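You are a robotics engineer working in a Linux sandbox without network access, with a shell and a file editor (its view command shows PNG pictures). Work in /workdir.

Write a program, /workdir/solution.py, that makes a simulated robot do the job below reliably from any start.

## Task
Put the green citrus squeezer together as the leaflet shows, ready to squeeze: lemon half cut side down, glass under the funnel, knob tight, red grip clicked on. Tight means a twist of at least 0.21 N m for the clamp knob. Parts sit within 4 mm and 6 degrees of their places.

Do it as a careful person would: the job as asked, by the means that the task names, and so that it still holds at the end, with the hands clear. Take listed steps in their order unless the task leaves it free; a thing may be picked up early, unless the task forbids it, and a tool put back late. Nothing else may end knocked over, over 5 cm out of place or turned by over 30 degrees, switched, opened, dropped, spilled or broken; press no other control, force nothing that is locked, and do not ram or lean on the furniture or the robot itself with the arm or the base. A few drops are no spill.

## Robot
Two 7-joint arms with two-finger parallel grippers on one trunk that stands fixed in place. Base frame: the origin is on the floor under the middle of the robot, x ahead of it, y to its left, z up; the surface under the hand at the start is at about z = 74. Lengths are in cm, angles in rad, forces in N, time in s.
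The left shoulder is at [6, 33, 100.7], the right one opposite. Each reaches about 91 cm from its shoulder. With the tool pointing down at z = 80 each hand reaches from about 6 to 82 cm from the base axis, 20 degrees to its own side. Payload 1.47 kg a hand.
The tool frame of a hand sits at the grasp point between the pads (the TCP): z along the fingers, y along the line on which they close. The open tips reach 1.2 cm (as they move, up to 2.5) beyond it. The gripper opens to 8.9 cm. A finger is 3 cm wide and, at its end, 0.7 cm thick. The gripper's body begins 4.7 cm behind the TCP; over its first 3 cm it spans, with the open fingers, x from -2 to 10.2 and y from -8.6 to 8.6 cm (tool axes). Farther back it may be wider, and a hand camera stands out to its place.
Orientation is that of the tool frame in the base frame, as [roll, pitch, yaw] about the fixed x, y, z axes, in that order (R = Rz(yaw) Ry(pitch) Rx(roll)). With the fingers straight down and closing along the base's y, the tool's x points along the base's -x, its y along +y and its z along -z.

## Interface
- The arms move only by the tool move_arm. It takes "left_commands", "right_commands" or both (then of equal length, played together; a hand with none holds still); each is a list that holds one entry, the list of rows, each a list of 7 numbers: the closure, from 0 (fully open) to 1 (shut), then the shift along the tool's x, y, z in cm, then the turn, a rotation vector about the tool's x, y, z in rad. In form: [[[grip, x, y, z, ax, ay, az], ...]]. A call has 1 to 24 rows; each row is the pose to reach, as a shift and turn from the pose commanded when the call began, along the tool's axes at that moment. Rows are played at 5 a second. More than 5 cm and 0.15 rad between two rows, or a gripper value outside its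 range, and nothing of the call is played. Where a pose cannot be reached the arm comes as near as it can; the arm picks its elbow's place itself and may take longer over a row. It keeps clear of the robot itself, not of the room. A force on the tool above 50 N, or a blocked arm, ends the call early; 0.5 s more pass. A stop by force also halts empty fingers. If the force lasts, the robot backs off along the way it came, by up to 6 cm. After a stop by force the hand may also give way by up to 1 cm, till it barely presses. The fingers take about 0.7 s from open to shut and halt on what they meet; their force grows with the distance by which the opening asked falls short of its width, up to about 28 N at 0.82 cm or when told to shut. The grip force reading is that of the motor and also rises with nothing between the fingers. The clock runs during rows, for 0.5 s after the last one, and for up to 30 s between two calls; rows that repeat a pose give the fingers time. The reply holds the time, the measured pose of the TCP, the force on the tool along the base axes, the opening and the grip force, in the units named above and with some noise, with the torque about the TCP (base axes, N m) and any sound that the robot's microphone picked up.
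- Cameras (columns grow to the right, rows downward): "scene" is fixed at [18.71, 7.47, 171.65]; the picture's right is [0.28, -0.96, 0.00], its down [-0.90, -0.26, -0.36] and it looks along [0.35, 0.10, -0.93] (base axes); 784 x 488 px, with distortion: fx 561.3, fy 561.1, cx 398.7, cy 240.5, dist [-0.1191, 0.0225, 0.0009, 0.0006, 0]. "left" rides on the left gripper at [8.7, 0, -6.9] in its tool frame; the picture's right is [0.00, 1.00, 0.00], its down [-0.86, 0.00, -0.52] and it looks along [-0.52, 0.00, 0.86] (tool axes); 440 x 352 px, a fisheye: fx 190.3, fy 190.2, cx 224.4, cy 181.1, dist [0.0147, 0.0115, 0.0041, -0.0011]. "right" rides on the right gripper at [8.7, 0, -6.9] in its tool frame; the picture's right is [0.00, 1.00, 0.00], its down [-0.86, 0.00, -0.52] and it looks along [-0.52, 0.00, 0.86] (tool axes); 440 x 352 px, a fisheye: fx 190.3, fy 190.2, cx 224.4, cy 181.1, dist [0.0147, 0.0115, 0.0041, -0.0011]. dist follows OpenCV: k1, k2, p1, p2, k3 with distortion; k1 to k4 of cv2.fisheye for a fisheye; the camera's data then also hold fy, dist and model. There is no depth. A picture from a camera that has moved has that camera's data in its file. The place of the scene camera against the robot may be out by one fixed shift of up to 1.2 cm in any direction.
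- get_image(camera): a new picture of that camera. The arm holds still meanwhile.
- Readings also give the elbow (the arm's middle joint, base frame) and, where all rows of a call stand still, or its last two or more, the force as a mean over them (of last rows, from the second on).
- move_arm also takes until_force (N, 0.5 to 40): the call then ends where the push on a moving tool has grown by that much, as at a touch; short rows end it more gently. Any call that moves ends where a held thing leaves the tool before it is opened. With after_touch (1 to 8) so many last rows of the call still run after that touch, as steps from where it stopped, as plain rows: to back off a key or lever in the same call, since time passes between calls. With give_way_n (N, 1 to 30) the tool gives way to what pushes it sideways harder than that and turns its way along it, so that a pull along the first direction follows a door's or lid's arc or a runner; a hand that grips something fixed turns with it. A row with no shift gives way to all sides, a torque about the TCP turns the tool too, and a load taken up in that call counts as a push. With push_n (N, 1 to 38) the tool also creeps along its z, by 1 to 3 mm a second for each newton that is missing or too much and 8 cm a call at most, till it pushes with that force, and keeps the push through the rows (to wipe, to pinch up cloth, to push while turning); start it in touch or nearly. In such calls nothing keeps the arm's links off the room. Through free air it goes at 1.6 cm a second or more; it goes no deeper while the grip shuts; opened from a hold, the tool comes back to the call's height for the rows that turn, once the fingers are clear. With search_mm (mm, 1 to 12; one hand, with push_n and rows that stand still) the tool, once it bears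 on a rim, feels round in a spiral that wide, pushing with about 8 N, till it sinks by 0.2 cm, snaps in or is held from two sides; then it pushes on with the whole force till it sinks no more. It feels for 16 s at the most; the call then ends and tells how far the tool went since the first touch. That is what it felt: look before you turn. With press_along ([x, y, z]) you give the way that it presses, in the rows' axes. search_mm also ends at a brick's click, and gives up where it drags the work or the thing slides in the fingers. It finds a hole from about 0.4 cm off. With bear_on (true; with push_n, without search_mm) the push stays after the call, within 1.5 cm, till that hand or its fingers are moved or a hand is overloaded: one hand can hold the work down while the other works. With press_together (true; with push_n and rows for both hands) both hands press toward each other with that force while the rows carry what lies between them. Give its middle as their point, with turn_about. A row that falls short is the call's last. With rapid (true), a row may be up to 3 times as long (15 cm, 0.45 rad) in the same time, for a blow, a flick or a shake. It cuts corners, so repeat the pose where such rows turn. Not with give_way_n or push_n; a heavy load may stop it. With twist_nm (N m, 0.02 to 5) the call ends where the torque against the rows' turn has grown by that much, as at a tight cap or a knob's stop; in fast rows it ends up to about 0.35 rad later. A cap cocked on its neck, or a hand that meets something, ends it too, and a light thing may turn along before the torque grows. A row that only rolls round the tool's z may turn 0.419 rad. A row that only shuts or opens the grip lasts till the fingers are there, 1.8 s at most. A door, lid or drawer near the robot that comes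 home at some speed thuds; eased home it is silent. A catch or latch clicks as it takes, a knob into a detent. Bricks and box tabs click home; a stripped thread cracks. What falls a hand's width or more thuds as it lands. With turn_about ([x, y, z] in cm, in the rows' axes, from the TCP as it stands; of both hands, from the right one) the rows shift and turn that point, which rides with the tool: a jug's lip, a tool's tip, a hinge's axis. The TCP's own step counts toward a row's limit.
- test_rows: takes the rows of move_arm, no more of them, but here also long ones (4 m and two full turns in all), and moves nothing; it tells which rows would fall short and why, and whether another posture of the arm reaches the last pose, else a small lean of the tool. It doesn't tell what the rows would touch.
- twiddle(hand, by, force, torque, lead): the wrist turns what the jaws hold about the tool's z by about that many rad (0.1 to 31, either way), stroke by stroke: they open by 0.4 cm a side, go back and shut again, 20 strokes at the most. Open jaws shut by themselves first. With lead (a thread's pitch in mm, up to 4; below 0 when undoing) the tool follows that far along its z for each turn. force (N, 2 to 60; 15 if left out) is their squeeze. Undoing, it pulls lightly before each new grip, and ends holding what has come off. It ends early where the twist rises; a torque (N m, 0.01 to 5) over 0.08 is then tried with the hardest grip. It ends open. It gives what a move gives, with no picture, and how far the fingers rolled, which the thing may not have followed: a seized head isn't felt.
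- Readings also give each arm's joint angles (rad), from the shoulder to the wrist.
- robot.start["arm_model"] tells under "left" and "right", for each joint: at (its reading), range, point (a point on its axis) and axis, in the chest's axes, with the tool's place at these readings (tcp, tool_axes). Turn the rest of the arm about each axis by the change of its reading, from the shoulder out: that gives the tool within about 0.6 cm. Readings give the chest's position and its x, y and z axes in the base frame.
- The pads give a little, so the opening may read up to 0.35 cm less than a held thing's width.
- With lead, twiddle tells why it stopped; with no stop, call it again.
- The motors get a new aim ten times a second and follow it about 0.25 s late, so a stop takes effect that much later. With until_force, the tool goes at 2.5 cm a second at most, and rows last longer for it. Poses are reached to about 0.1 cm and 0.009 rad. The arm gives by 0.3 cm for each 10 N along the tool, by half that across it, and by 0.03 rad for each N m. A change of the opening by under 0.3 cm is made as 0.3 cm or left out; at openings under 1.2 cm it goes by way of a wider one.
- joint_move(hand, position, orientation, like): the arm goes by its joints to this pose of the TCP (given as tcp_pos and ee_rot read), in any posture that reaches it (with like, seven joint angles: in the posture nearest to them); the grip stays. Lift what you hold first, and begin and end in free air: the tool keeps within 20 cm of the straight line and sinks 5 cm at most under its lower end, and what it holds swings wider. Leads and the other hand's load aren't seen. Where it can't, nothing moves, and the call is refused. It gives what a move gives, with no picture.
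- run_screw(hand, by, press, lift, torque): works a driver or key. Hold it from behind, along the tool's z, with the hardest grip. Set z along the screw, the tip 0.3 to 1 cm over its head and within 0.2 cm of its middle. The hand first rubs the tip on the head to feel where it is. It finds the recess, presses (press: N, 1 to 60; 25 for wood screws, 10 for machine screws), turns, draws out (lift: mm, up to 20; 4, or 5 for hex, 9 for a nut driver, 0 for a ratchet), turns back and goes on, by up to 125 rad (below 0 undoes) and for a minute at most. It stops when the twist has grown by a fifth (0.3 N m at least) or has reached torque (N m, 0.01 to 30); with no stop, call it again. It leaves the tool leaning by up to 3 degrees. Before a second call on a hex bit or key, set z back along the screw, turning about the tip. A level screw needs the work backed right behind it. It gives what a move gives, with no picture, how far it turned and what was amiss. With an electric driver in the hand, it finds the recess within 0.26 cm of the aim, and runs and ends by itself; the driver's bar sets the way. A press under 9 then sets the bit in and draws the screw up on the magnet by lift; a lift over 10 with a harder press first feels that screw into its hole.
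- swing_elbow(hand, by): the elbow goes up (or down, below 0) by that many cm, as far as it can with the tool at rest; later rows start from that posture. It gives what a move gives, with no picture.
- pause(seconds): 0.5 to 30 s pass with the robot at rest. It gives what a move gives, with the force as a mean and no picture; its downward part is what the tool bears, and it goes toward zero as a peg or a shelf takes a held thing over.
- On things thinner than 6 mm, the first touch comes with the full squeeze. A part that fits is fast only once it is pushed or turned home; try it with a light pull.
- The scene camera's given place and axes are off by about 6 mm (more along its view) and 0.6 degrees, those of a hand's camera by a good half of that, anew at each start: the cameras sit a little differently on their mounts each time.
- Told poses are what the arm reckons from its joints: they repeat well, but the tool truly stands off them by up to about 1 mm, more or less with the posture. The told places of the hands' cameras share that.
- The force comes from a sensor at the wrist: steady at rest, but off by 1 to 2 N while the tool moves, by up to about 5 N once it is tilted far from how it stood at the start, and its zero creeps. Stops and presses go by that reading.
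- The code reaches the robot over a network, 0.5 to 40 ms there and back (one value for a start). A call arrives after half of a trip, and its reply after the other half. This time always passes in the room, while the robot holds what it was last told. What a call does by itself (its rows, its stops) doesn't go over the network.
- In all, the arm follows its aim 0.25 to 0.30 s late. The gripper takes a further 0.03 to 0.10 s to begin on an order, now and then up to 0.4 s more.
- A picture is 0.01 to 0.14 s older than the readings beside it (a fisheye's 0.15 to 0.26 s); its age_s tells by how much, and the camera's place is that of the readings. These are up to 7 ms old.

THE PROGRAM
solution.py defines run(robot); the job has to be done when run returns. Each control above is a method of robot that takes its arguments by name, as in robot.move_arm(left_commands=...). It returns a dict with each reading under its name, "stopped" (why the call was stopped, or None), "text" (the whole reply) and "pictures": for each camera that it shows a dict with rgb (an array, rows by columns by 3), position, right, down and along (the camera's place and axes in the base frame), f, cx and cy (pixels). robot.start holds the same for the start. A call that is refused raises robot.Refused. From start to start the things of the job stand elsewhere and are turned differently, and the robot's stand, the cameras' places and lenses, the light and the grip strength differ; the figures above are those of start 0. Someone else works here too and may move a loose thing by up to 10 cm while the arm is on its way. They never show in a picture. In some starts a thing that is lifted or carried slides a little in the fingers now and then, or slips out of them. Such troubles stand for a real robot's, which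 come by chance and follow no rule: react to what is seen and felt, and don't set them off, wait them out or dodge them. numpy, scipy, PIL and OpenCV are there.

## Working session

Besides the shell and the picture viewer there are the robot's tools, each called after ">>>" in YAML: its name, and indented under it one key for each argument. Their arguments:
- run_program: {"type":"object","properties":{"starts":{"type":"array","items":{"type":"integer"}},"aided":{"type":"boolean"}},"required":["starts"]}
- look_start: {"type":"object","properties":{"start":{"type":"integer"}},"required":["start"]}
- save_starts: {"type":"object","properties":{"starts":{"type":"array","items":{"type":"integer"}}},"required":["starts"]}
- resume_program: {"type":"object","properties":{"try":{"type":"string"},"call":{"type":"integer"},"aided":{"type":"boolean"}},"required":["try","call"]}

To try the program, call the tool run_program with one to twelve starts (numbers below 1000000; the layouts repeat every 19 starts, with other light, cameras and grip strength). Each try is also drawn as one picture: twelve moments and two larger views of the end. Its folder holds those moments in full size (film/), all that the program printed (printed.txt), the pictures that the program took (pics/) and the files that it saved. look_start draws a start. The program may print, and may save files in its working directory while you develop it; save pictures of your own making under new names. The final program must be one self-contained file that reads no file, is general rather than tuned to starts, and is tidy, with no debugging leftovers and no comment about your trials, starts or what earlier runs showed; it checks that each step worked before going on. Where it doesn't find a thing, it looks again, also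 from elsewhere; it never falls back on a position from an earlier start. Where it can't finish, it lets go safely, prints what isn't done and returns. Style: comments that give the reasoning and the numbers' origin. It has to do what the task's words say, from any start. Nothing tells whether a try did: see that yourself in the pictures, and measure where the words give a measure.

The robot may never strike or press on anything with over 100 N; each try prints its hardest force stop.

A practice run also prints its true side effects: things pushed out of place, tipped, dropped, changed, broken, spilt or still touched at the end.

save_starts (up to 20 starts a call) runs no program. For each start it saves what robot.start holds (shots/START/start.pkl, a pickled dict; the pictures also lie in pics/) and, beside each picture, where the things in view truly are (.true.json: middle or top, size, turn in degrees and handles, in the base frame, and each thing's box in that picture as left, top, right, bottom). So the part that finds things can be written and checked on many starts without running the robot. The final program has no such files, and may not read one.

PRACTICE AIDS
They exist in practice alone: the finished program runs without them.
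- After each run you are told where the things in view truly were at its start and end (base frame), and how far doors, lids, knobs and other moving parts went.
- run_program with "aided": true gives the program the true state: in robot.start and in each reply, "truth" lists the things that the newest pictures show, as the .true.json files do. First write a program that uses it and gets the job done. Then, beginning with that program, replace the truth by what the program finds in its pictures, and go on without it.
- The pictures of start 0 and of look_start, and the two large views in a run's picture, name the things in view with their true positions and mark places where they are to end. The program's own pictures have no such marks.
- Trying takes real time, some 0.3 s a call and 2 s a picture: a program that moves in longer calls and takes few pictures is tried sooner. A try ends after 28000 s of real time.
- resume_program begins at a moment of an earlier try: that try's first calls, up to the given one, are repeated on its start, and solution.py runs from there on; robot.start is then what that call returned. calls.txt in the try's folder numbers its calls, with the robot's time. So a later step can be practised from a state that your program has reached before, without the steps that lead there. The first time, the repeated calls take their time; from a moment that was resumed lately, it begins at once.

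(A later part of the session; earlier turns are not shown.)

```bash
cd /workdir && cat src/85_watcher.py src/80_mover.py
```

```text
# ---------------------------------------------------------------- keeping track

class Moved(Stuck):
    """Things aren't where they were thought to be."""

    def __init__(self, things):
        super().__init__(" and ".join(f"the {t.kind}" for t in things) + " not where expected")
        self.things = things


class Nudged(Stuck):
    """The stand is a few mm from where it was measured."""


class Watcher(Mover):
    """Finds the things of the job and keeps track of them."""

    def __init__(self, robot):
        super().__init__(robot)
        self.stand = self.others = self.top = None
        self.fitted = []
        self.jolted = False  # the stand may have been nudged since it was measured
        self.vain_searches = 0  # after each, the views are taken from elsewhere

    def snap(self, name):
        picture = super().snap(name)
        picture.loads = [Thing(t.kind, t.pose, t.carrier) for t in self.things if t.carrier]
        return picture

    def overviews(self, turn=0.0):
        """Four views from above all that stands on the table; between them they show the arms' whole reach."""
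        for hand, (x, y, azimuth) in product(HANDS, ((52, 32, -0.7), (56, 6, -1.0))):
            target = np.array([x, y * side(hand), TABLE])
            for picture in self.look(hand, target, 41, self.radial(hand, target) + (azimuth + turn) * side(hand), 0):
                yield TopView(picture)

    def hand_for(self, point):
        """The hand on that side, unless it is full."""
        hand = HANDS[int(point[1] < 5)]
        return other(hand) if self.load(hand) else hand

    def closer_views(self, points, distance=23, turn=0.0):
        """Two views of each group of these points."""
        points = np.array(points)
        while len(points):
            near = np.linalg.norm(points[:, None, :2] - points[:, :2], axis=2) < 15
            group = near[near.sum(1).argmax()]
            target = np.r_[(points[group].min(0) + points[group].max(0))[:2] / 2, TABLE + 1]
            points, hand = points[~group], self.hand_for(target)
            for azimuth in (0.5 + turn, 1.8 + turn):
                for picture in self.look(hand, target, distance, self.radial(hand, target) + azimuth * side(hand), 0):
                    yield TopView(picture)

    def survey(self):
        """Find stand and leaflet from above, learn on the stand how the cameras sit, then find the parts."""
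        for hand in HANDS:
            self.line(hand, shifted(self.tool(hand), max(0, CLEAR_HEIGHT + 4 - self.tool(hand)[2, 3]) * EZ))
        for turn in (0.0, 0.0, 1.6, -1.2):
            try:
                overviews, closer = self.find_landmarks(turn), self.learn_mounts()
                views = [TopView(view.picture) for view in overviews] + closer  # laid out anew with the true mounts
                break
            except Stuck as trouble:
                self.note("TROUBLE", str(trouble))
                self.rise()
        else:
            raise Stuck("the stand wasn't found")
        for leaflet in (t for t in self.things if t.kind == "leaflet"):
            measure(on_table(leaflet, 0.7, 0.02), [v.picture for v in views], [self.stand])
        self.things += self.find([kind for kind, _, _ in STEPS], views)
        self.see_clutter(views)
        self.top = table_top(views)

    def rise(self):
        """Take the hands up over everything, feeling their way, as what stands near them isn't known."""
        for hand in HANDS:
            if self.tool(hand)[2, 3] < CLEAR_HEIGHT - 1:
                self.feel(hand, (CLEAR_HEIGHT - self.tool(hand)[2, 3]) * unit(EZ - 0.3 * self.tool(hand)[:3, 2]), force=6)

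    def find_landmarks(self, turn):
        unseen = Shape(1, 3).block(rectangle(30, 100, -50, 70), 0, 25, weight=0)
        self.things = [Thing("other", pose((0, 0, TABLE)), shape=unseen)]
        for hand in HANDS:
            self.park(hand, afresh=True)
        views = list(self.overviews(turn))
        self.stand, leaflet = views and find_stand(views), views and find_leaflet(views)
        if not self.stand or not leaflet:
            raise Stuck("stand and leaflet aren't both in sight")
        for view in views:
            self.expect_stand(view.picture)
        self.things, self.others = [self.stand, leaflet], None
        self.wall = leaflet.pose[0, 3] + 17  # its strut needs that much table behind it
        self.see_clutter(views)
        return views

    def expect_stand(self, picture):
        """Before the mounts are known a picture may show the stand 1.5 cm off; beyond that it has been moved."""
        stand = Thing("stand", self.stand.pose)
        if measure(on_table(stand, 0.8, 0.04), [picture], []) < 0.3 and support(stand, [picture], [])[1] > 60:
            raise Moved([self.stand])

    @property
    def known(self):
        return [t for t in self.things if t is not self.others]

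    def see_clutter(self, views):
        self.things, self.others = self.known, clutter(views, self.known)
        self.things.append(self.others)

    def learn_mounts(self):
        """Each camera looks at the stand from four sides."""
        pictures, target = [], apply(self.stand.pose, (2.5, 0, 9))
        for hand, (azimuth, tilt) in product(HANDS[::-1], ((-1.5, 0), (-0.5, 0.5), (0.5, 0.1), (1.5, 0.5))):
            for picture in self.look(hand, target, 25, self.radial(hand, target) + azimuth * side(hand), tilt, 2.5):
                self.expect_stand(picture)
                pictures.append(picture)
        for camera in self.cameras.values():
            camera.fix = np.eye(4)
        calibrate([on_table(self.stand, 1, 0.05)] + [open_fingers(hand) for hand in HANDS], pictures, [self.stand],
                  list(self.cameras.values()), 0.6)
        agreeing = [p.camera.name for p in pictures if support(self.stand, [p], [])[0] > 0.42]
        self.note("calibrated", np.array([support(self.stand, [p], [])[0] for p in pictures]))
        if len(agreeing) < len(pictures) or min(map(agreeing.count, HANDS)) < 2:
            raise Stuck("the views of the stand don't agree")
        return [TopView(picture) for picture in pictures]

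    def find(self, kinds, views, dropped=False):
        """Find parts in the views; go closer where they show a find dimly, or a spot that may be a missing part."""
        def dim(place):
            return max(view.worth(place, view.seen) for view in views) < 4.5

        sure, left, visited = [], list(kinds), [np.zeros(3)]
        for _ in range(4):
            scores = find_parts(left, views, self.known + sure, dropped)
            found, places = sure + list(scores), [part.middle for part in scores]
            if len(found) < len(kinds):
                places += [spot.middle for spot in spots(views, self.known + found) if spot.radius < 12]
            places = [p for p in places if dim(p) and np.linalg.norm(p - visited, axis=1).min() > 6]
            if not places:
                break
            for part in (part for part, score in scores.items() if score > 0.4 and not dim(part.middle)):
                sure.append(part)
                left.remove(part.kind)
            views += self.closer_views(places)
            visited += places
        for part in found:
            if part.kind == "grip" or (part.kind == "knob" and dropped):
                face(part, [v.picture for v in views], self.known + found)
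        return found

    def search(self, lost):
        """Find things anew: round where they were, then all over the table, then once more from other sides.

        What isn't found is kept as clutter only; returns whether all were found.
        """
        if self.stand in lost:
            self.search_stand(nearby=False)
        lost = [t for t in lost if t is not self.stand]
        self.things = [t for t in self.things if t not in lost]
        places, views, turn = [t.middle for t in lost], [], wrap(0.6 * self.vain_searches, 2.2)
        for more in (self.closer_views(places, 30, turn), self.overviews(turn), self.closer_views(places, 25, turn - 1.6),
                     self.overviews(turn + 1.6)):
            views += more if lost else ()
            for found in self.find([t.kind for t in lost], views, dropped=True) if lost and views else ():
                thing = min((t for t in lost if t.kind == found.kind), key=lambda t: np.linalg.norm(t.middle - found.middle))
                thing.pose = found.pose
                lost.remove(thing)
                self.things.append(thing)
                skin = self.others.shape.skin
                self.others.shape.skin = skin[np.linalg.norm((skin - thing.middle)[:, :2], axis=1) > thing.shape.ball[1] + 1]
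        if lost and views:
            self.vain_searches += 1
            self.see_clutter(views)
        return not lost

    def search_stand(self, nearby=True):
        """Measure the stand anew: from three sides where it stood, or else from high above."""
        if nearby:
            seen = self.built()
            pictures, doubt = self.inspect(self.stand, 25, (-1.2, 0, 1.2)), on_table(seen, 0.4, 0.04)
            score = measure(doubt, pictures, self.loose)
            self.note("restand", len(pictures), score, doubt.x[[0, 1, 5]])
            if score > 0.5:
                return self.move_stand(seen.pose)
        self.rise()
        reach = Shape(1, 2).lathe([(11, 0), (11, 24)], weight=0)  # all that the column may now stand in
        self.things.append(Thing("other", self.stand.pose, shape=reach))
        try:
            for turn in (0.0, -1.6, 1.2):
                stand = find_stand(list(self.closer_views([self.stand.middle], 41, turn)), self.built().shape)
                if stand:
                    self.move_stand(stand.pose)
                    self.jolted = True
                    return
        finally:
            self.things.pop()
        raise Stuck("the stand is nowhere to be seen")

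    def built(self):
        """The stand with what the fitted parts hide of it."""
        parts = [(t.shape, inv(self.stand.pose) @ t.pose) for t in self.fitted]
        return Thing("stand", self.stand.pose, shape=self.stand.shape.covered_by(parts))

    @property
    def loose(self):
        return [t for t in self.known if t is not self.stand and t not in self.fitted]

    def move_stand(self, to):
        change, self.jolted = to @ inv(self.stand.pose), False
        for thing in [self.stand] + self.fitted:
            thing.pose = change @ thing.pose

    def check_stand(self, picture):
        """One picture measures the stand to about 2 mm: enough to tell that it has been moved or nudged."""
        seen = Thing("stand", self.stand.pose)
        doubt = Unknown(seen, (0.3, 0.3, 0.02, 0, 0, 0.03), pose(seen.pose[:3, 3]))
        others = [t for t in self.things if t is not self.stand]
        score, (before, outline) = measure(doubt, [picture], others), support(self.stand, [picture], others)
        self.note("stand", before, score, outline, doubt.x[[0, 1, 5]])
        if outline > 60 and score < 0.35:
            raise Moved([self.stand])
        if outline > 60 and before < 0.6 * score and np.linalg.norm(doubt.x * (1, 1, 0, 0, 0, 6)) > 0.35:
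            self.jolted = True
            raise Nudged("the stand has been nudged")

    def check_loose(self, picture, but):
        """Anything loose near the hand that the picture should show, and doesn't, may now stand in its way."""
        gone = []
        for thing in self.loose + [self.stand]:
            if np.linalg.norm((thing.middle - but.middle)[:2]) < 22 and thing is not but and thing.kind != "leaflet":
                score, outline = support(thing, [picture], self.things, 1.5)
                self.note("  near", thing.kind, score, outline)
                gone += [thing] * bool(outline > 40 and score < 0.2)
        if gone:
            raise Moved(gone)

    def note(self, *what):
        pass

    def inspect(self, thing, distance=20, azimuths=(-0.8, 0.8)):
        """Pictures of a thing from several sides, taken by the hand that is free and nearer."""
        target = thing.middle
        hands = sorted(HANDS, key=lambda h: (bool(self.load(h)), np.linalg.norm(self.tool(h)[:3, 3] - target)))
        pictures = []
        for hand, azimuth in product(hands, azimuths):
            if len(pictures) < len(azimuths):
                pictures += self.look(hand, target, distance, self.radial(hand, target) + azimuth * side(hand), 0.5)
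        return pictures


# ---------------------------------------------------------------- getting about

def view_pose(target, distance, azimuth, tilt):
    """The tool pose whose camera sees the target 9 degrees above the picture's middle, clear of the fingers."""
    R = pointing(azimuth, tilt)
    along = R @ CAMERA_MOUNT[:3, :3] @ unit([0, -0.16, 1])
    return pose(target - along * distance - R @ CAMERA_MOUNT[:3, 3], R)


REST = np.array([0, -0.26, 0, 2.04, 0, 1.35, 0])  # elbow up, fingers down: the arms' posture at the start
CLEAR_HEIGHT = TABLE + 30  # a TCP this high passes over stand and leaflet


class Mover(Body):
    """Moves the hands round what is known to stand on the table."""

    def __init__(self, robot):
        super().__init__(robot)
        self.things = []
        self.wall = 92.0  # the nearest that the room's wall is taken to be until the leaflet has been found
        self.parks = {h: [pose((36, 50 * side(h), TABLE + 34), pointing(a * side(h), 0)) for a in (-1, 2, -2, 3)]
                      for h in HANDS}
        self.rest = {h: self.arms[h].solve(self.parks[h][0][None], REST)[0][0] for h in HANDS}

    def load(self, hand):
        return next((t for t in self.things if t.carrier == hand), None)

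    def room(self, hand, without=None, parked=False):
        """The obstacles for one arm, with the other one where it is or where it parks."""
        points = [apply(t.pose, t.shape.skin) for t in self.things if t is not without and t.carrier is None]
        arm = self.arms[other(hand)].whole(self.rest[other(hand)], 8) if parked else self.whole_arm(other(hand))
        return Room(np.vstack([np.zeros((1, 3))] + points), self.wall, arm, self.arms[hand].shoulder)

    def route_to(self, hand, goal, tail, room, gap):
        return plan_route(self.arms[hand], self.joints(hand), self.tool(hand), goal, room, gap, self.load(hand), tail)

    def drive(self, hand, path, room, opening=None, rest=0):
        """Play a planned path, at half speed where the hand is near a thing or low enough to meet an unseen one."""
        arm, gap, load = self.arms[hand], self.gap(hand), self.load(hand)
        joints, _, clear = follow(arm, self.joints(hand)[None], [path], room, gap, load)
        middles, radii, _ = arm.balls(joints[0], gap, load)
        slow = (clear[0] < 2.5) | ((middles[..., 2] - radii).min(1) < TABLE + 10)
        rows = [T for a, b, gently in zip([self.tool(hand)] + path, path, slow)
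                for T in straight(a, b, 1.6 if gently else 4, 0.08 if gently else 0.14)]
        return self.play(hand, rows + rows[-1:] * rest, opening)

    def travel(self, hand, goals, tail=lambda goal: (), opening=None, rest=2):
        """Go to the first of the goals to which a way is found, if need be by way of the parking place."""
        gap = max(self.gap(hand), opening or 0)
        for detour in (False, True):
            if detour:
                self.park(hand, afresh=True)
            room = self.room(hand)
            for goal in goals:
                path = self.route_to(hand, goal, tail(goal), room, gap)
                if path is not None:
                    if self.drive(hand, path, room, opening, rest):
                        self.give_way(hand)
                        raise Stuck(f"the {hand} hand met something on its way")
                    return goal
        raise NoWay(f"no way for the {hand} hand")

    def give_way(self, hand):
        """After an unforeseen touch: 3 cm along the push, and upward."""
        force = self.reading(hand, "contact_force")
        self.line(hand, shifted(self.tool(hand), 2 * unit(force) * (np.linalg.norm(force) > 4) + EZ), 0.8)

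    def park(self, hand, afresh=False):
        """Take a hand out of the other's way; afresh also undoes what the elbow has drifted."""
        if np.linalg.norm(self.tool(hand)[:3, 3] - self.parks[hand][0][:3, 3]) > 1:
            for _ in range(3):
                room = self.room(hand)
                paths = (self.route_to(hand, goal, (), room, self.gap(hand)) for goal in self.parks[hand])
                path = next((p for p in paths if p is not None), None)
                if path is None:
                    self.feel(hand, 3 * EZ - 3 * self.tool(hand)[:3, 2])  # out of the corner that it is in
                elif self.drive(hand, path, room):
                    self.give_way(hand)
                else:
                    break
            else:
                raise Stuck(f"the {hand} hand can't leave the table")
        drift = np.abs(self.joints(hand) - self.rest[hand])[:6].max()
        if drift > (0.3 if afresh else 0.7):
            goal = self.parks[hand][0]
            try:
                self.do("joint_move", hand=hand, position=goal[:3, 3].tolist(), like=self.rest[hand].tolist(),
                        orientation=Rotation.from_matrix(goal[:3, :3]).as_euler("xyz").tolist())
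            except NoWay:
                pass  # the posture that the arm has will do

    def radial(self, hand, point):
        x, y = np.asarray(point)[:2] - self.arms[hand].shoulder[:2]
        return np.arctan2(y, x)

    def views(self, hand, target, distance, azimuth, tilt, margin=2.0):
        """Poses for a look at the target that the arm can take, the nearest to the wished one first."""
        arm, room = self.arms[hand], self.room(hand, parked=True)
        options = np.array(list(product((0, 4, 9), np.arange(-6, 7) * 0.25, (0, -0.2, 0.2, -0.4, 0.4))))
        poses = np.array([view_pose(target, distance + d, azimuth + a, tilt + t) for d, a, t in options])
        Q, error = arm.solve(poses, self.rest[hand])
        cost = np.abs(options) @ (0.15, 1.5, 2) + 2 * (1 - np.minimum(arm.room(Q) / 0.5, 1)) ** 2
        fit = np.flatnonzero((error < 0.1) & (arm.room(Q) > 0.15))
        if len(fit):
            fit = fit[room.clearance(*arm.balls(Q[fit], FULL_GAP, self.load(hand))) > margin]
        return list(poses[fit[np.argsort(cost[fit])][:4]])

    def look(self, hand, target, distance, azimuth, tilt, margin=2.0):
        """A picture of the target from about there, in a list; none where the arm can't get there."""
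        goals = self.views(hand, target, distance, azimuth, tilt, margin)
        if not goals:
            return []
        self.park(other(hand))
        try:
            self.travel(hand, goals)
        except Stuck:
            return []
        return [self.snap(hand)]
```

```bash
cd /workdir && cat src/10_geom.py src/30_parts.py src/55_grasps.py
```

```text
from collections import defaultdict, namedtuple
from functools import cached_property, lru_cache
from itertools import product

import cv2
import numpy as np
from numpy.linalg import inv
from scipy import ndimage
from scipy.optimize import linear_sum_assignment
from scipy.spatial import cKDTree
from scipy.spatial.transform import Rotation

TABLE = 74.0  # height of the work top, from the task's description
HANDS = ("left", "right")
EX, EY, EZ = np.eye(3)


def other(hand):
    return HANDS[hand == "left"]


def side(hand):
    return 1 if hand == "left" else -1


# ---------------------------------------------------------------- geometry
# A pose is a 4 x 4 matrix; lengths are in cm and angles in rad throughout.

def unit(v):
    v = np.asarray(v, float)
    return v / (np.linalg.norm(v, axis=-1, keepdims=True) + 1e-12)


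def pose(at=(0, 0, 0), turn=(0, 0, 0)):
    """Pose from a place and a rotation vector or matrix."""
    T = np.eye(4)
    turn = np.array(turn, float)
    T[:3, :3] = turn if turn.ndim == 2 else cv2.Rodrigues(turn)[0]
    T[:3, 3] = at
    return T


def yawed(angle, at=(0, 0, 0)):
    return pose(at, EZ * angle)


def apply(T, points):
    return np.asarray(points, float) @ T[:3, :3].T + T[:3, 3]


def shifted(T, by):
    """The pose moved along the axes of the frame that it is given in."""
    return pose(T[:3, 3] + by, T[:3, :3])


def rotvec(R):
    return Rotation.from_matrix(R).as_rotvec()


def yaw_of(T):
    return np.arctan2(T[1, 0], T[0, 0])


def heading(angle):
    return np.array([np.cos(angle), np.sin(angle), 0.0])


def wrap(angle, period=2 * np.pi):
    return (angle + period / 2) % period - period / 2


def angle_between(a, b):
    return np.arccos(np.clip(unit(a) @ unit(b), -1, 1))


def swing(a, b):
    """Rotation vector of the shortest turn that takes direction a to b."""
    return unit(np.cross(a, b)) * angle_between(a, b)


def turned_about(T, point, turn):
    return pose(point, turn) @ pose(-np.asarray(point, float)) @ T


# ---------------------------------------------------------------- the kit
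# Sizes were measured on the parts with the hand cameras. Each part's frame has
# its origin at the bottom of its mating axis and z the way it points when
# fitted. The stand's frame is at the foot of the column, x toward the dish.

CUP_AXIS = 6.25  # from the column to the axis that dish, glass, funnel and lemon share
SHOULDER = 22.2  # where the square column ends and the threaded stud begins
STUD_TOP = 23.8
SOCKET = pose((3.86, 3.0, 7.31), EY * np.radians(-20))  # mouth of the lever socket, in the head's frame
ROD_STUB, ROD_COLLAR, ROD_LENGTH = 3.15, 4.95, 11.8  # ends of the short stub, the hex collar and the shaft
GRIP_LENGTH = 5.8
ROD_DEPTH = 2.1  # how far the rod goes into its socket
GRIP_DEPTH = 2.55  # how far the red grip goes over the rod


def base_shape():
    side = [(-2.9, 3.82), (-2.23, 4.99), (-1.21, 5.6), (8.91, 6.32), (10.52, 5.74), (11.64, 4.73), (12.37, 3.28)]
    plate = [(x, -y) for x, y in side] + side[::-1]
    s = Shape(0.3).block(plate, 0.3, 1.33, weight=0).loop(plate, 1.33).loop(plate, 0.3)
    return s.circle(2.07, 1.41, 0.5).circle(1.46, 4.72, 0.5).lathe([(2.05, 1.35), (1.42, 4.75)])


def stand_shape():
    s = base_shape()
    s.block(square(0.74), 4.7, SHOULDER - 0.2, weight=0).loop(square(0.76), SHOULDER - 0.18, trim=0.1)
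    for corner in square(0.72):
        s.line((*corner, 5.5), (*corner, SHOULDER - 0.3))
    s.lathe([(0.38, SHOULDER), (0.38, STUD_TOP - 0.06)]).circle(0.37, STUD_TOP - 0.06)
    return s.at(pose((CUP_AXIS, 0, 0))).circle(3.14, 1.41, 0.5)


def dish_shape():
    s = Shape().circle(2.96, 1.3).circle(2.66, 0.28).circle(2.7, 0, 0.3)
    return s.lathe([(2.7, 0), (2.96, 1.3)], capped(frustum_planes(2.64, 0.25, 2.9, 1.3), 0.25, 2), 0.5)


def glass_shape():
    """Its rim's two edges and its thick foot show; its sides hardly do."""
    s = Shape().circle(2.64, 5.65, 0.5).circle(2.31, 5.65, 0.5).circle(1.85, 1.04).circle(2.13, 0.1)
    return s.lathe([(2.1, 0), (2.15, 0.5)], weight=0).lathe([(2.15, 0.5), (2.64, 5.62)], weight=0.15, opaque=False)


def sleeve_shape():
    s = Shape().circle(1.43, 4.74).circle(1.4, 0.05).circle(1.13, 4.85, 0.3)
    return s.lathe([(1.4, 0), (1.42, 4.76)])


def bracket_shape():
    s = Shape().block(square(1.35), 0, 1.8, prism_planes(square(0.88)), inset=0.06).loop(square(0.88), 1.8, 1.5, 0.15)
    s.block(rectangle(1.35, 2.5, -1, 1), 0, 1.8, weight=0)
    s.at(pose((CUP_AXIS, 0, 0))).circle(3.86, 1.82).circle(3.86, 0, 0.5).circle(3.32, 1.75).circle(3.29, 0, 0.5)
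    return s.lathe([(3.86, 0), (3.86, 1.82)], frustum_planes(3.29, 0, 3.34, 1.82))


def funnel_shape():
    s = Shape().circle(3.49, 4.36).circle(2.9, 2.49).circle(1.1, 0.89)
    s.lathe([(1.25, 0), (1.25, 0.8)], frustum_planes(1.2, 0, 1.2, 1), 0)
    s.lathe([(1.25, 0.8), (3.02, 2.2)], frustum_planes(1.1, 0.85, 2.92, 2.35), 0)
    return s.lathe([(3.02, 2.2), (3.5, 4.38)], frustum_planes(2.95, 2.2, 3.2, 4.38), 0.3)


def strainer_shape():
    s = Shape().circle(3.06, 1.58).circle(2.9, 1.68).circle(2.9, 0.27).circle(3.07, 0.04, 0.3)
    return s.lathe([(3.04, 0), (3.08, 1.6)], capped(frustum_planes(2.92, 0.26, 2.9, 1.68), 0.26, 2), 0.5)


def lemon_shape():
    dome = [(2.46 * np.cos(a) ** 0.91, 2.98 * np.sin(a) ** 0.71) for a in np.linspace(0, 1.5, 24)]
    return Shape(0.1).circle(2.44, 0).lathe(dome)


def head_shape():
    s = Shape().block(square(1.35), 0, 6.0, prism_planes(square(0.87)), inset=0.06).loop(square(0.87), 6.0, 2, 0.15)
    s.block(rectangle(1.35, 3.74, -0.62, 0.62), 2.7, 5.68)
    s.block(rectangle(3.74, 7.6, -1.24, 1.24), 2.4, 5.9, inset=0.08)
    s.at(pose((6.2, 0, 0))).circle(0.595, 8.1).lathe([(0.595, 5.9), (0.595, 8.1)])
    s.circle(2.98, 0).lathe([(2.98, 0), (2.7, 0.8), (2.0, 1.6), (1.0, 2.1)], weight=0)
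    s.at(pose((5.01, 0, 4.08), EX * -np.pi / 2)).circle(1.17, 4.06).lathe([(1.17, 1.3), (1.17, 4.06)])
    s.at(SOCKET).circle(0.9, 0).circle(0.52, -0.08, 2)
    return s.lathe([(0.9, -2.2), (0.9, 0)], frustum_planes(0.55, -2, 0.55, 0))


def knob_shape():
    return Shape(0.15).block(polygon(1.6, 8, np.pi / 8), 0.06, 1.9, trim=0.1)


def rod_shape():
    s = Shape().circle(0.49, 0, 2).lathe([(0.49, 0), (0.49, ROD_STUB)])
    s.block(polygon(0.86, 6, np.pi / 6), ROD_STUB, ROD_COLLAR, trim=0.05)
    return s.lathe([(0.49, ROD_COLLAR), (0.49, ROD_LENGTH - 0.05)]).circle(0.49, ROD_LENGTH - 0.05, 2)


def grip_shape():
    s = Shape().circle(1.19, 0.03, 2).circle(1.12, GRIP_LENGTH - 0.03, 2)
    return s.lathe([(1.2, 0), (1.2, GRIP_LENGTH)])


def leaflet_shape():
    """A board on its lower front edge, leaning back along x."""
    s = Shape(0.8, 1.0).at(pose(turn=EY * np.radians(22)))
    corners = [(0, -21, 0), (0, 21, 0), (0, 21, 28.5), (0, -21, 28.5)]
    for a, b in zip(corners, corners[1:] + corners[:1]):
        s.line(a, b)
    s.block(rectangle(0, 0.4, -21, 21), 0, 28.5, weight=0)
    s.skin = s.skin * (1, 1.04, 1.02) - 0.8 * EX  # it is light and less well measured than the parts
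    return s


SHAPES = dict(leaflet=leaflet_shape(), stand=stand_shape(), dish=dish_shape(), glass=glass_shape(), sleeve=sleeve_shape(),
              bracket=bracket_shape(), funnel=funnel_shape(), strainer=strainer_shape(), lemon=lemon_shape(),
              head=head_shape(), knob=knob_shape(), rod=rod_shape(), grip=grip_shape())

# The leaflet's steps 2 to 13: each part, what it is lined up with, and its place in that one's frame.
# The heights are the sums of the parts below.
STEPS = [("dish", "stand", pose((CUP_AXIS, 0, 1.4))), ("glass", "stand", pose((CUP_AXIS, 0, 1.65))),
         ("sleeve", "stand", pose((0, 0, 4.8))), ("bracket", "stand", pose((0, 0, 9.6))),
         ("funnel", "stand", pose((CUP_AXIS, 0, 8.0))), ("strainer", "funnel", pose((0, 0, 3.65))),
         ("lemon", "stand", pose((CUP_AXIS, 0, 11.95))), ("sleeve", "stand", pose((0, 0, 11.4))),
         ("head", "stand", pose((0, 0, 16.2))), ("knob", "stand", pose((0, 0, SHOULDER))),
         ("rod", "head", SOCKET @ pose((0, 0, -ROD_DEPTH))), ("grip", "rod", pose((0, 0, ROD_LENGTH - GRIP_DEPTH)))]

# How a part lies on the table, before its own shift and turn. The rod rests on
# a flat of its collar and on its long end, so its stub points 2 degrees up.
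LYING = dict(rod=pose((0, 0, 0.75), EY * np.radians(92)) @ pose((0, 0, -4.0)),
             grip=pose((0, 0, 1.2), EY * np.pi / 2) @ pose((0, 0, -GRIP_LENGTH / 2)))


def tipped(foot, shoulder):
    """How a round part lies that has fallen over onto two of its edges, each given as (radius, z)."""
    at = pose(turn=EY * np.arctan2(shoulder[1] - foot[1], shoulder[0] - foot[0]))
    return shifted(at, -apply(at, (foot[0], 0, foot[1]))[2] * EZ)


# How parts come to lie that fall over when they slip from the fingers; the lemon rolls on its dome to 149 degrees.
FALLEN = dict(sleeve=[tipped((1.42, 0), (1.42, 4.76))], glass=[tipped((2.13, 0.1), (2.64, 5.62))],
              funnel=[tipped((1.27, 0), (3.0, 2.28)), tipped((3.02, 2.2), (3.5, 4.38))],
              lemon=[tipped((1.4, 2.64), (0.54, 3.15)), tipped((0.1, 2.98), (0, 2.98))],
              knob=[tipped((1.48, 0), (1.48, 1.9)), tipped((1.48, 1.9), (0, 1.9))])
LENGTHS = dict(grip=GRIP_LENGTH, knob=1.96, sleeve=4.76)  # of the parts whose outline is the same end for end


def end_for_end(kind):
    return pose((0, 0, LENGTHS[kind]), np.pi * EX)


def rests(kind):
    """The ways in which a part may lie, the usual one first."""
    return [LYING.get(kind, np.eye(4))] + FALLEN.get(kind, [])


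# What shows against the table: each part's colour, and its silhouette where that isn't its whole shape.
PAINT = dict(stand="green", glass="clear", sleeve="black", knob="black", lemon="yellow", grip="red")
CLEARNESS = defaultdict(lambda: 1.0, glass=0.65)  # the glass's edges get that share of the others' support
SILHOUETTES = dict(SHAPES, stand=base_shape(), glass=Shape().lathe([(2.1, 0), (2.64, 5.62)]))
ROUND_KINDS = ("dish", "glass", "sleeve", "funnel", "strainer", "lemon")


def on_end(at):
    return abs(at[2, 2]) > 0.9


def spins(kind, at):
    """Whether a turn about the upright leaves the part as it is."""
    return kind in ROUND_KINDS and on_end(at)


class Thing:
    """A shape somewhere: its pose is in the base frame, or in the tool frame of the hand that carries it."""

    def __init__(self, kind, at, carrier=None, shape=None):
        self.kind, self.pose, self.carrier = kind, at, carrier
        self.shape = shape or SHAPES[kind]

    @property
    def middle(self):
        return apply(self.pose, self.shape.ball[0])


# ---------------------------------------------------------------- the gripper
# Sizes from the task's description and from a look with the other hand's camera.

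FULL_GAP = 8.88
FINGER_HALF_WIDTH = 1.55
CAMERA_MOUNT = pose((8.65, 0, -6.94), unit([[0, 1, 0], [-0.856, 0, -0.517], [-0.517, 0, 0.856]]).T)


def tip_reach(gap):
    """How far the tips stand beyond the TCP: they swing on 5.5 cm links, 1.2 cm when open, 2.5 cm at most."""
    return np.sqrt(5.5 ** 2 - (gap / 2 - 0.9) ** 2) - 3.0


def pointing(azimuth, tilt):
    """Tool axes with the fingers down, leaning by tilt toward the azimuth; at tilt > 0 the camera is on the low side."""
    return (yawed(azimuth) @ pose(turn=np.diag([-1.0, 1, -1])) @ pose(turn=EY * -tilt))[:3, :3]


@lru_cache(None)
def hand_balls(gap):
    """Rows of x, y, z and radius in the tool frame: exact at the fingers, 3 mm too large elsewhere."""
    g, tip, balls = gap / 2, tip_reach(gap), []
    for s in (-1, 1):
        balls += [(x, s * (g + 0.33), tip - z, 0.33) for x in (-1.25, -0.4, 0.4, 1.25) for z in (0.3, 1.0)]
        balls += [(x, s * (g + 0.7), tip - z, 0.7) for x in (-0.9, 0, 0.9) for z in (2.1, 3.2)]
        balls += [(x, s * (g + 1.0), tip - 4.7, 1.2) for x in (-0.6, 0.6)]
        balls += [(0, s * (3.3 + 0.4 * gap), tip - 6, 1.3), (0, s * (5 + 0.33 * gap), tip - 7.6, 1.3)]
        balls += [(0, s * 2.8, -7.3, 2.8), (0, s * 2.1, -10, 3.5), (0, s * 1.1, -13, 4.1)]
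    balls += [(x, y, -6, 1.4) for x in (-1.2, 1.2) for y in (-4, -2, 0, 2, 4)]
    balls += [(0, 0, z, 4.3) for z in (-17, -21, -26)]
    balls += [(-4.4, y, z, 1.85) for y in (-1.6, 0, 1.6) for z in (-9.2, -11.1)]  # the box opposite the camera
    balls += [(9.2, 0, -8.3, 2.4), (6.8, 0, -10.3, 1.1), (5, 0, -11.6, 1.1)]  # the camera and its stalk
    return np.array(balls)


@lru_cache(None)
def hand_shape(gap):
    """The hand as it hides things, and the fingers' outline against the table as its own camera sees it."""
    g, tip, w, s = gap / 2, tip_reach(gap), FINGER_HALF_WIDTH, Shape(0.15, 2.0)
    for k in (-1, 1):
        s.line((w - 0.11, k * (g + 0.25), tip - 0.1), (w - 0.11, k * (g + 0.55), tip - 0.1), 3)
        s.line((w, k * (g + 0.69), tip - 0.3), (w, k * (g + 0.69), tip - 1.3))
        if gap > 3:
            s.line((1.15, k * g, tip - 0.2), (-1.15, k * g, tip - 0.2))
            s.line((-1.45, k * g, tip - 0.6), (-1.45, k * g, tip - 2.6))
        s.block(rectangle(-w, w, *sorted((k * g, k * (g + 0.66)))), tip - 4, tip, weight=0)
        s.block(rectangle(-1.1, 1.1, *sorted((k * g, k * (g + 1.4)))), tip - 4, tip - 1.4, weight=0)
        s.block(rectangle(-1.6, 1.6, *sorted((k * g, k * (g + 2.0)))), tip - 7, tip - 3.8, weight=0)
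        s.block(rectangle(-1.2, 1.2, *sorted((k * 2.0, k * (6 + 0.3 * gap)))), -9, tip - 5, weight=0)
    s.block(rectangle(-2.6, 2.6, -5.2, 5.2), -15, -4.7, weight=0)
    return s



# ---------------------------------------------------------------- grasps

DETOUR = 50  # what it costs to put a part down and take it anew: more than any way without that


class Grasp:
    """A tool pose in the frame of a part that rests so, its width there, the spare opening, and the grasp's cost."""

    def __init__(self, rest, at, width, spare, cost):
        self.up, self.at, self.width, self.cost = rest[2, :3], inv(rest) @ at, width, cost
        self.opening = min(FULL_GAP, width + spare)


def pinches(width, low, tilts, spare=1.8, azimuths=(0,), cost=0.0, best=0, rest=np.eye(4), along=0.0):
    """Grasps across a part's axis, leaning by each of tilts (degrees), with the lowest finger corner at height low."""
    found = []
    for azimuth, degrees in product(azimuths, tilts):
        tilt = np.radians(degrees)
        R = pointing(azimuth, tilt)
        # A leaning finger is set forward, so that its low corner comes near the part's axis.
        tip = np.r_[apply(rest, along * EZ)[:2], low + FINGER_HALF_WIDTH * abs(np.sin(tilt))]
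        tcp = tip + heading(azimuth) * 0.8 * np.sin(tilt) - R[:, 2] * tip_reach(width)
        found.append(Grasp(rest, pose(tcp, R), width, spare, cost + abs(degrees - best) / 30))
    return found


def rescues(kind, width, along):
    """Grasps that stand a fallen part up again: the nearer they come from its top, the more they can turn it."""
    found = []
    for rest in FALLEN[kind]:
        low = max(0.3, apply(rest, along * EZ)[2] - 1.3)
        found += pinches(width, low, (-60, -50, -36, 0, 26, 38), 1.8, BOTH, rest=rest, along=along)
    for grasp in found:
        grasp.cost = DETOUR + 10 * angle_between(grasp.at[:3, 2], -EZ)
    return found


TILTS = (-60, -48, -36, -30, -24, -18, -12, 0, 8, 16, 24, 28, 32, 36, 40, 50)
EVEN_TILTS = (-54, -45, *range(-36, 37, 6))
BOTH = (0, np.pi)
ROD_HOLD = 7.6  # on the long end; a rod that lies the other way round has its collar there
# Parts that go down the column are held so far from the side that the palm passes it:
# at 38 degrees with the camera on the low side, at 58 with the camera on the high side.
# The lemon is taken low, where it is steep; high only to get it out of the strainer again.
# The widths are those that the jaws read.
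GRASPS = dict(
    dish=pinches(5.94, 0.35, TILTS, 2.2),
    glass=pinches(5.12, 3.7, TILTS, 2.2) + rescues("glass", 5.15, 3.7),
    sleeve=pinches(2.87, 1.9, (38, 42, 48, 24, 0, -24), best=38) + pinches(2.87, 1.9, (-58, -64), best=-58, cost=0.5)
    + rescues("sleeve", 2.87, 2.6),
    bracket=pinches(2.7, 0.15, (37, 40, 24, 12, 0, -12, -24, -36, -48), azimuths=BOTH, best=37)
    + pinches(2.7, 0.15, (-58,), azimuths=BOTH, best=-58, cost=0.5),
    funnel=pinches(7.02, 3.6, TILTS, 1.8) + rescues("funnel", 7.02, 4.1),
    strainer=pinches(6.23, 0.75, TILTS, 2.0),
    lemon=pinches(4.52, 0.5, TILTS, 2.5) + pinches(3.85, 1.55, (0, 12, 24), 2.0, cost=5) + rescues("lemon", 4.8, 0.2),
    head=pinches(2.7, 3.0, EVEN_TILTS, 1.4, BOTH),
    knob=pinches(3.1, 0.45, (0, 12, 24, 36), 2.0) + pinches(3.1, 0.45, (-12, -24, -36, -48), 2.0, cost=2)
    + rescues("knob", 3.1, 1.0),
    rod=pinches(1.0, 0.12, EVEN_TILTS, 2.2, BOTH, rest=LYING["rod"], along=ROD_HOLD),
    grip=pinches(2.37, 0.3, EVEN_TILTS, 2.0, BOTH, rest=LYING["grip"], along=3.4))


def rod_skew(angle):
    """The turn of the lying rod about the upright through the place where it is held."""
    lying = LYING["rod"]
    return inv(lying) @ turned_about(lying, apply(lying, (0, 0, ROD_HOLD)), EZ * angle)


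ROUND = [yawed(k * np.pi / 12) for k in range(24)]


def pick_turns(kind, at):
    """The turns that leave a part as it was where it lies, each with the wider opening that it needs."""
    if kind == "rod":  # too far off to be taken square, it is taken askew and swings into line as the jaws shut
        return [(rod_skew(a), 4 * abs(a)) for a in (0, -0.4, 0.4, -0.75, 0.75)]
    if on_end(at):
        turns = ROUND if kind in ROUND_KINDS else ROUND[::3] if kind == "knob" else ROUND[:1]
    else:
        turns = ROUND[:1] + [end_for_end("sleeve")] * (kind == "sleeve")
    return [(turn, 0) for turn in turns]


def puttings(kind):
    """How a part can be put down, the best way first: its pose as it is let go of, and as it then lies.

    Where the fingers stand out beyond the part, it falls the last cm. The lemon falls flat from up to 66 degrees.
    """
    usual, *fallen = rests(kind)
    leaning = [turned_about(usual, 2.44 * EX, np.radians(52) * EY)] * (kind == "lemon")
    ways = [(at, usual) for at in [usual] + leaning] + [(at, at) for at in fallen]
    return [(shifted(put, height * EZ), lies) for put, lies in ways for height in (0.3, 1.2)]


def run_lengths(cycle):
    """For each entry of a closed ring of flags, how many like it stand in an unbroken row with it."""
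    labels = ndimage.label(np.tile(cycle, 3))[0]
    return np.bincount(labels)[labels][len(cycle):-len(cycle)]


SEAT_TURNS = dict(bracket=ROUND[:1], head=ROUND[:1])

# How far above its seat a part is when it begins to mate, and when the fingers can take it no farther:
# they don't fit into the strainer beside the lemon, and the knob stops on the first thread.
LEAD_IN = dict(dish=0.3, glass=1.3, funnel=3.4, strainer=0.8, lemon=1.5, knob=STUD_TOP - SHOULDER,
               rod=ROD_DEPTH, grip=GRIP_DEPTH)
STOP_SHORT = dict(lemon=1.1, strainer=0.1, knob=0.7, grip=0.2)
HOVER = 6.5  # from this far back the open fingers clear the part that they are to take


class Step:
    def __init__(self, part, host, place):
        self.part, self.host, self.place = part, host, place
        self.lead = LEAD_IN.get(part.kind, STUD_TOP - place[2, 3])
        self.short = STOP_SHORT.get(part.kind, 0.0)
        self.turns = SEAT_TURNS.get(part.kind, ROUND)

    @property
    def seat(self):
        return self.host.pose @ self.place

    def tool_at(self, height, turn, hold):
        """The tool's pose with the part this far above its seat; hold is the tool's pose in the part's frame."""
        return self.seat @ turn @ pose((0, 0, height)) @ hold

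    def stops(self, turn, hold):
        """Tool poses with the part in, let go of, half-way in and over its seat."""
        inserted = self.tool_at(self.short, turn, hold)
        return [inserted, backed(inserted, 3)] + [self.tool_at(f * (self.lead + 1.5), turn, hold) for f in (0.5, 1)]


def backed(T, by):
    return T @ pose((0, 0, -by))


def ease(arm, rest, stops, room, gap):
    """Cost of having the tool at each row's poses in turn: 0 with room to spare, inf where it can't be done."""
    stops = np.array(stops)
    cost = np.full(len(stops), np.inf)
    alive = np.flatnonzero(np.linalg.norm(apply_each(stops[:, 0], (0, 0, -15)) - arm.shoulder, axis=1) < 84)
    if not len(alive):
        return cost
    Q, error = arm.solve(stops[alive, 0], rest)
    total = np.zeros(len(alive))
    for k in range(stops.shape[1]):
        if k:
            Q, error = arm.track(Q, stops[alive, k], 5)
        slack = arm.room(Q)
        keep = (error < 0.08) & (slack > 0.05)
        alive, Q, total, slack = alive[keep], Q[keep], total[keep], slack[keep]
        if not len(alive):
            return cost
        clear = room.clearance(*arm.balls(Q, gap))
        here = 3 * ((1 - np.minimum(slack / 0.6, 1)) ** 2 + (slack < 0.09) + (1 - np.minimum(clear / 1.2, 1)) ** 2)
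        total = np.maximum(total, here + 0.04 * ((Q - rest)[:, :6] ** 2).sum(1))
        alive, Q, total = alive[clear > 0.05], Q[clear > 0.05], total[clear > 0.05]
        if not len(alive):
            return cost
    cost[alive] = total
    return cost


def apply_each(poses, point):
    return poses[:, :3, :3] @ np.array(point, float) + poses[:, :3, 3]


def pick_stops(tool):
    return [tool, backed(tool, HOVER), shifted(tool, 4 * EZ)]
```

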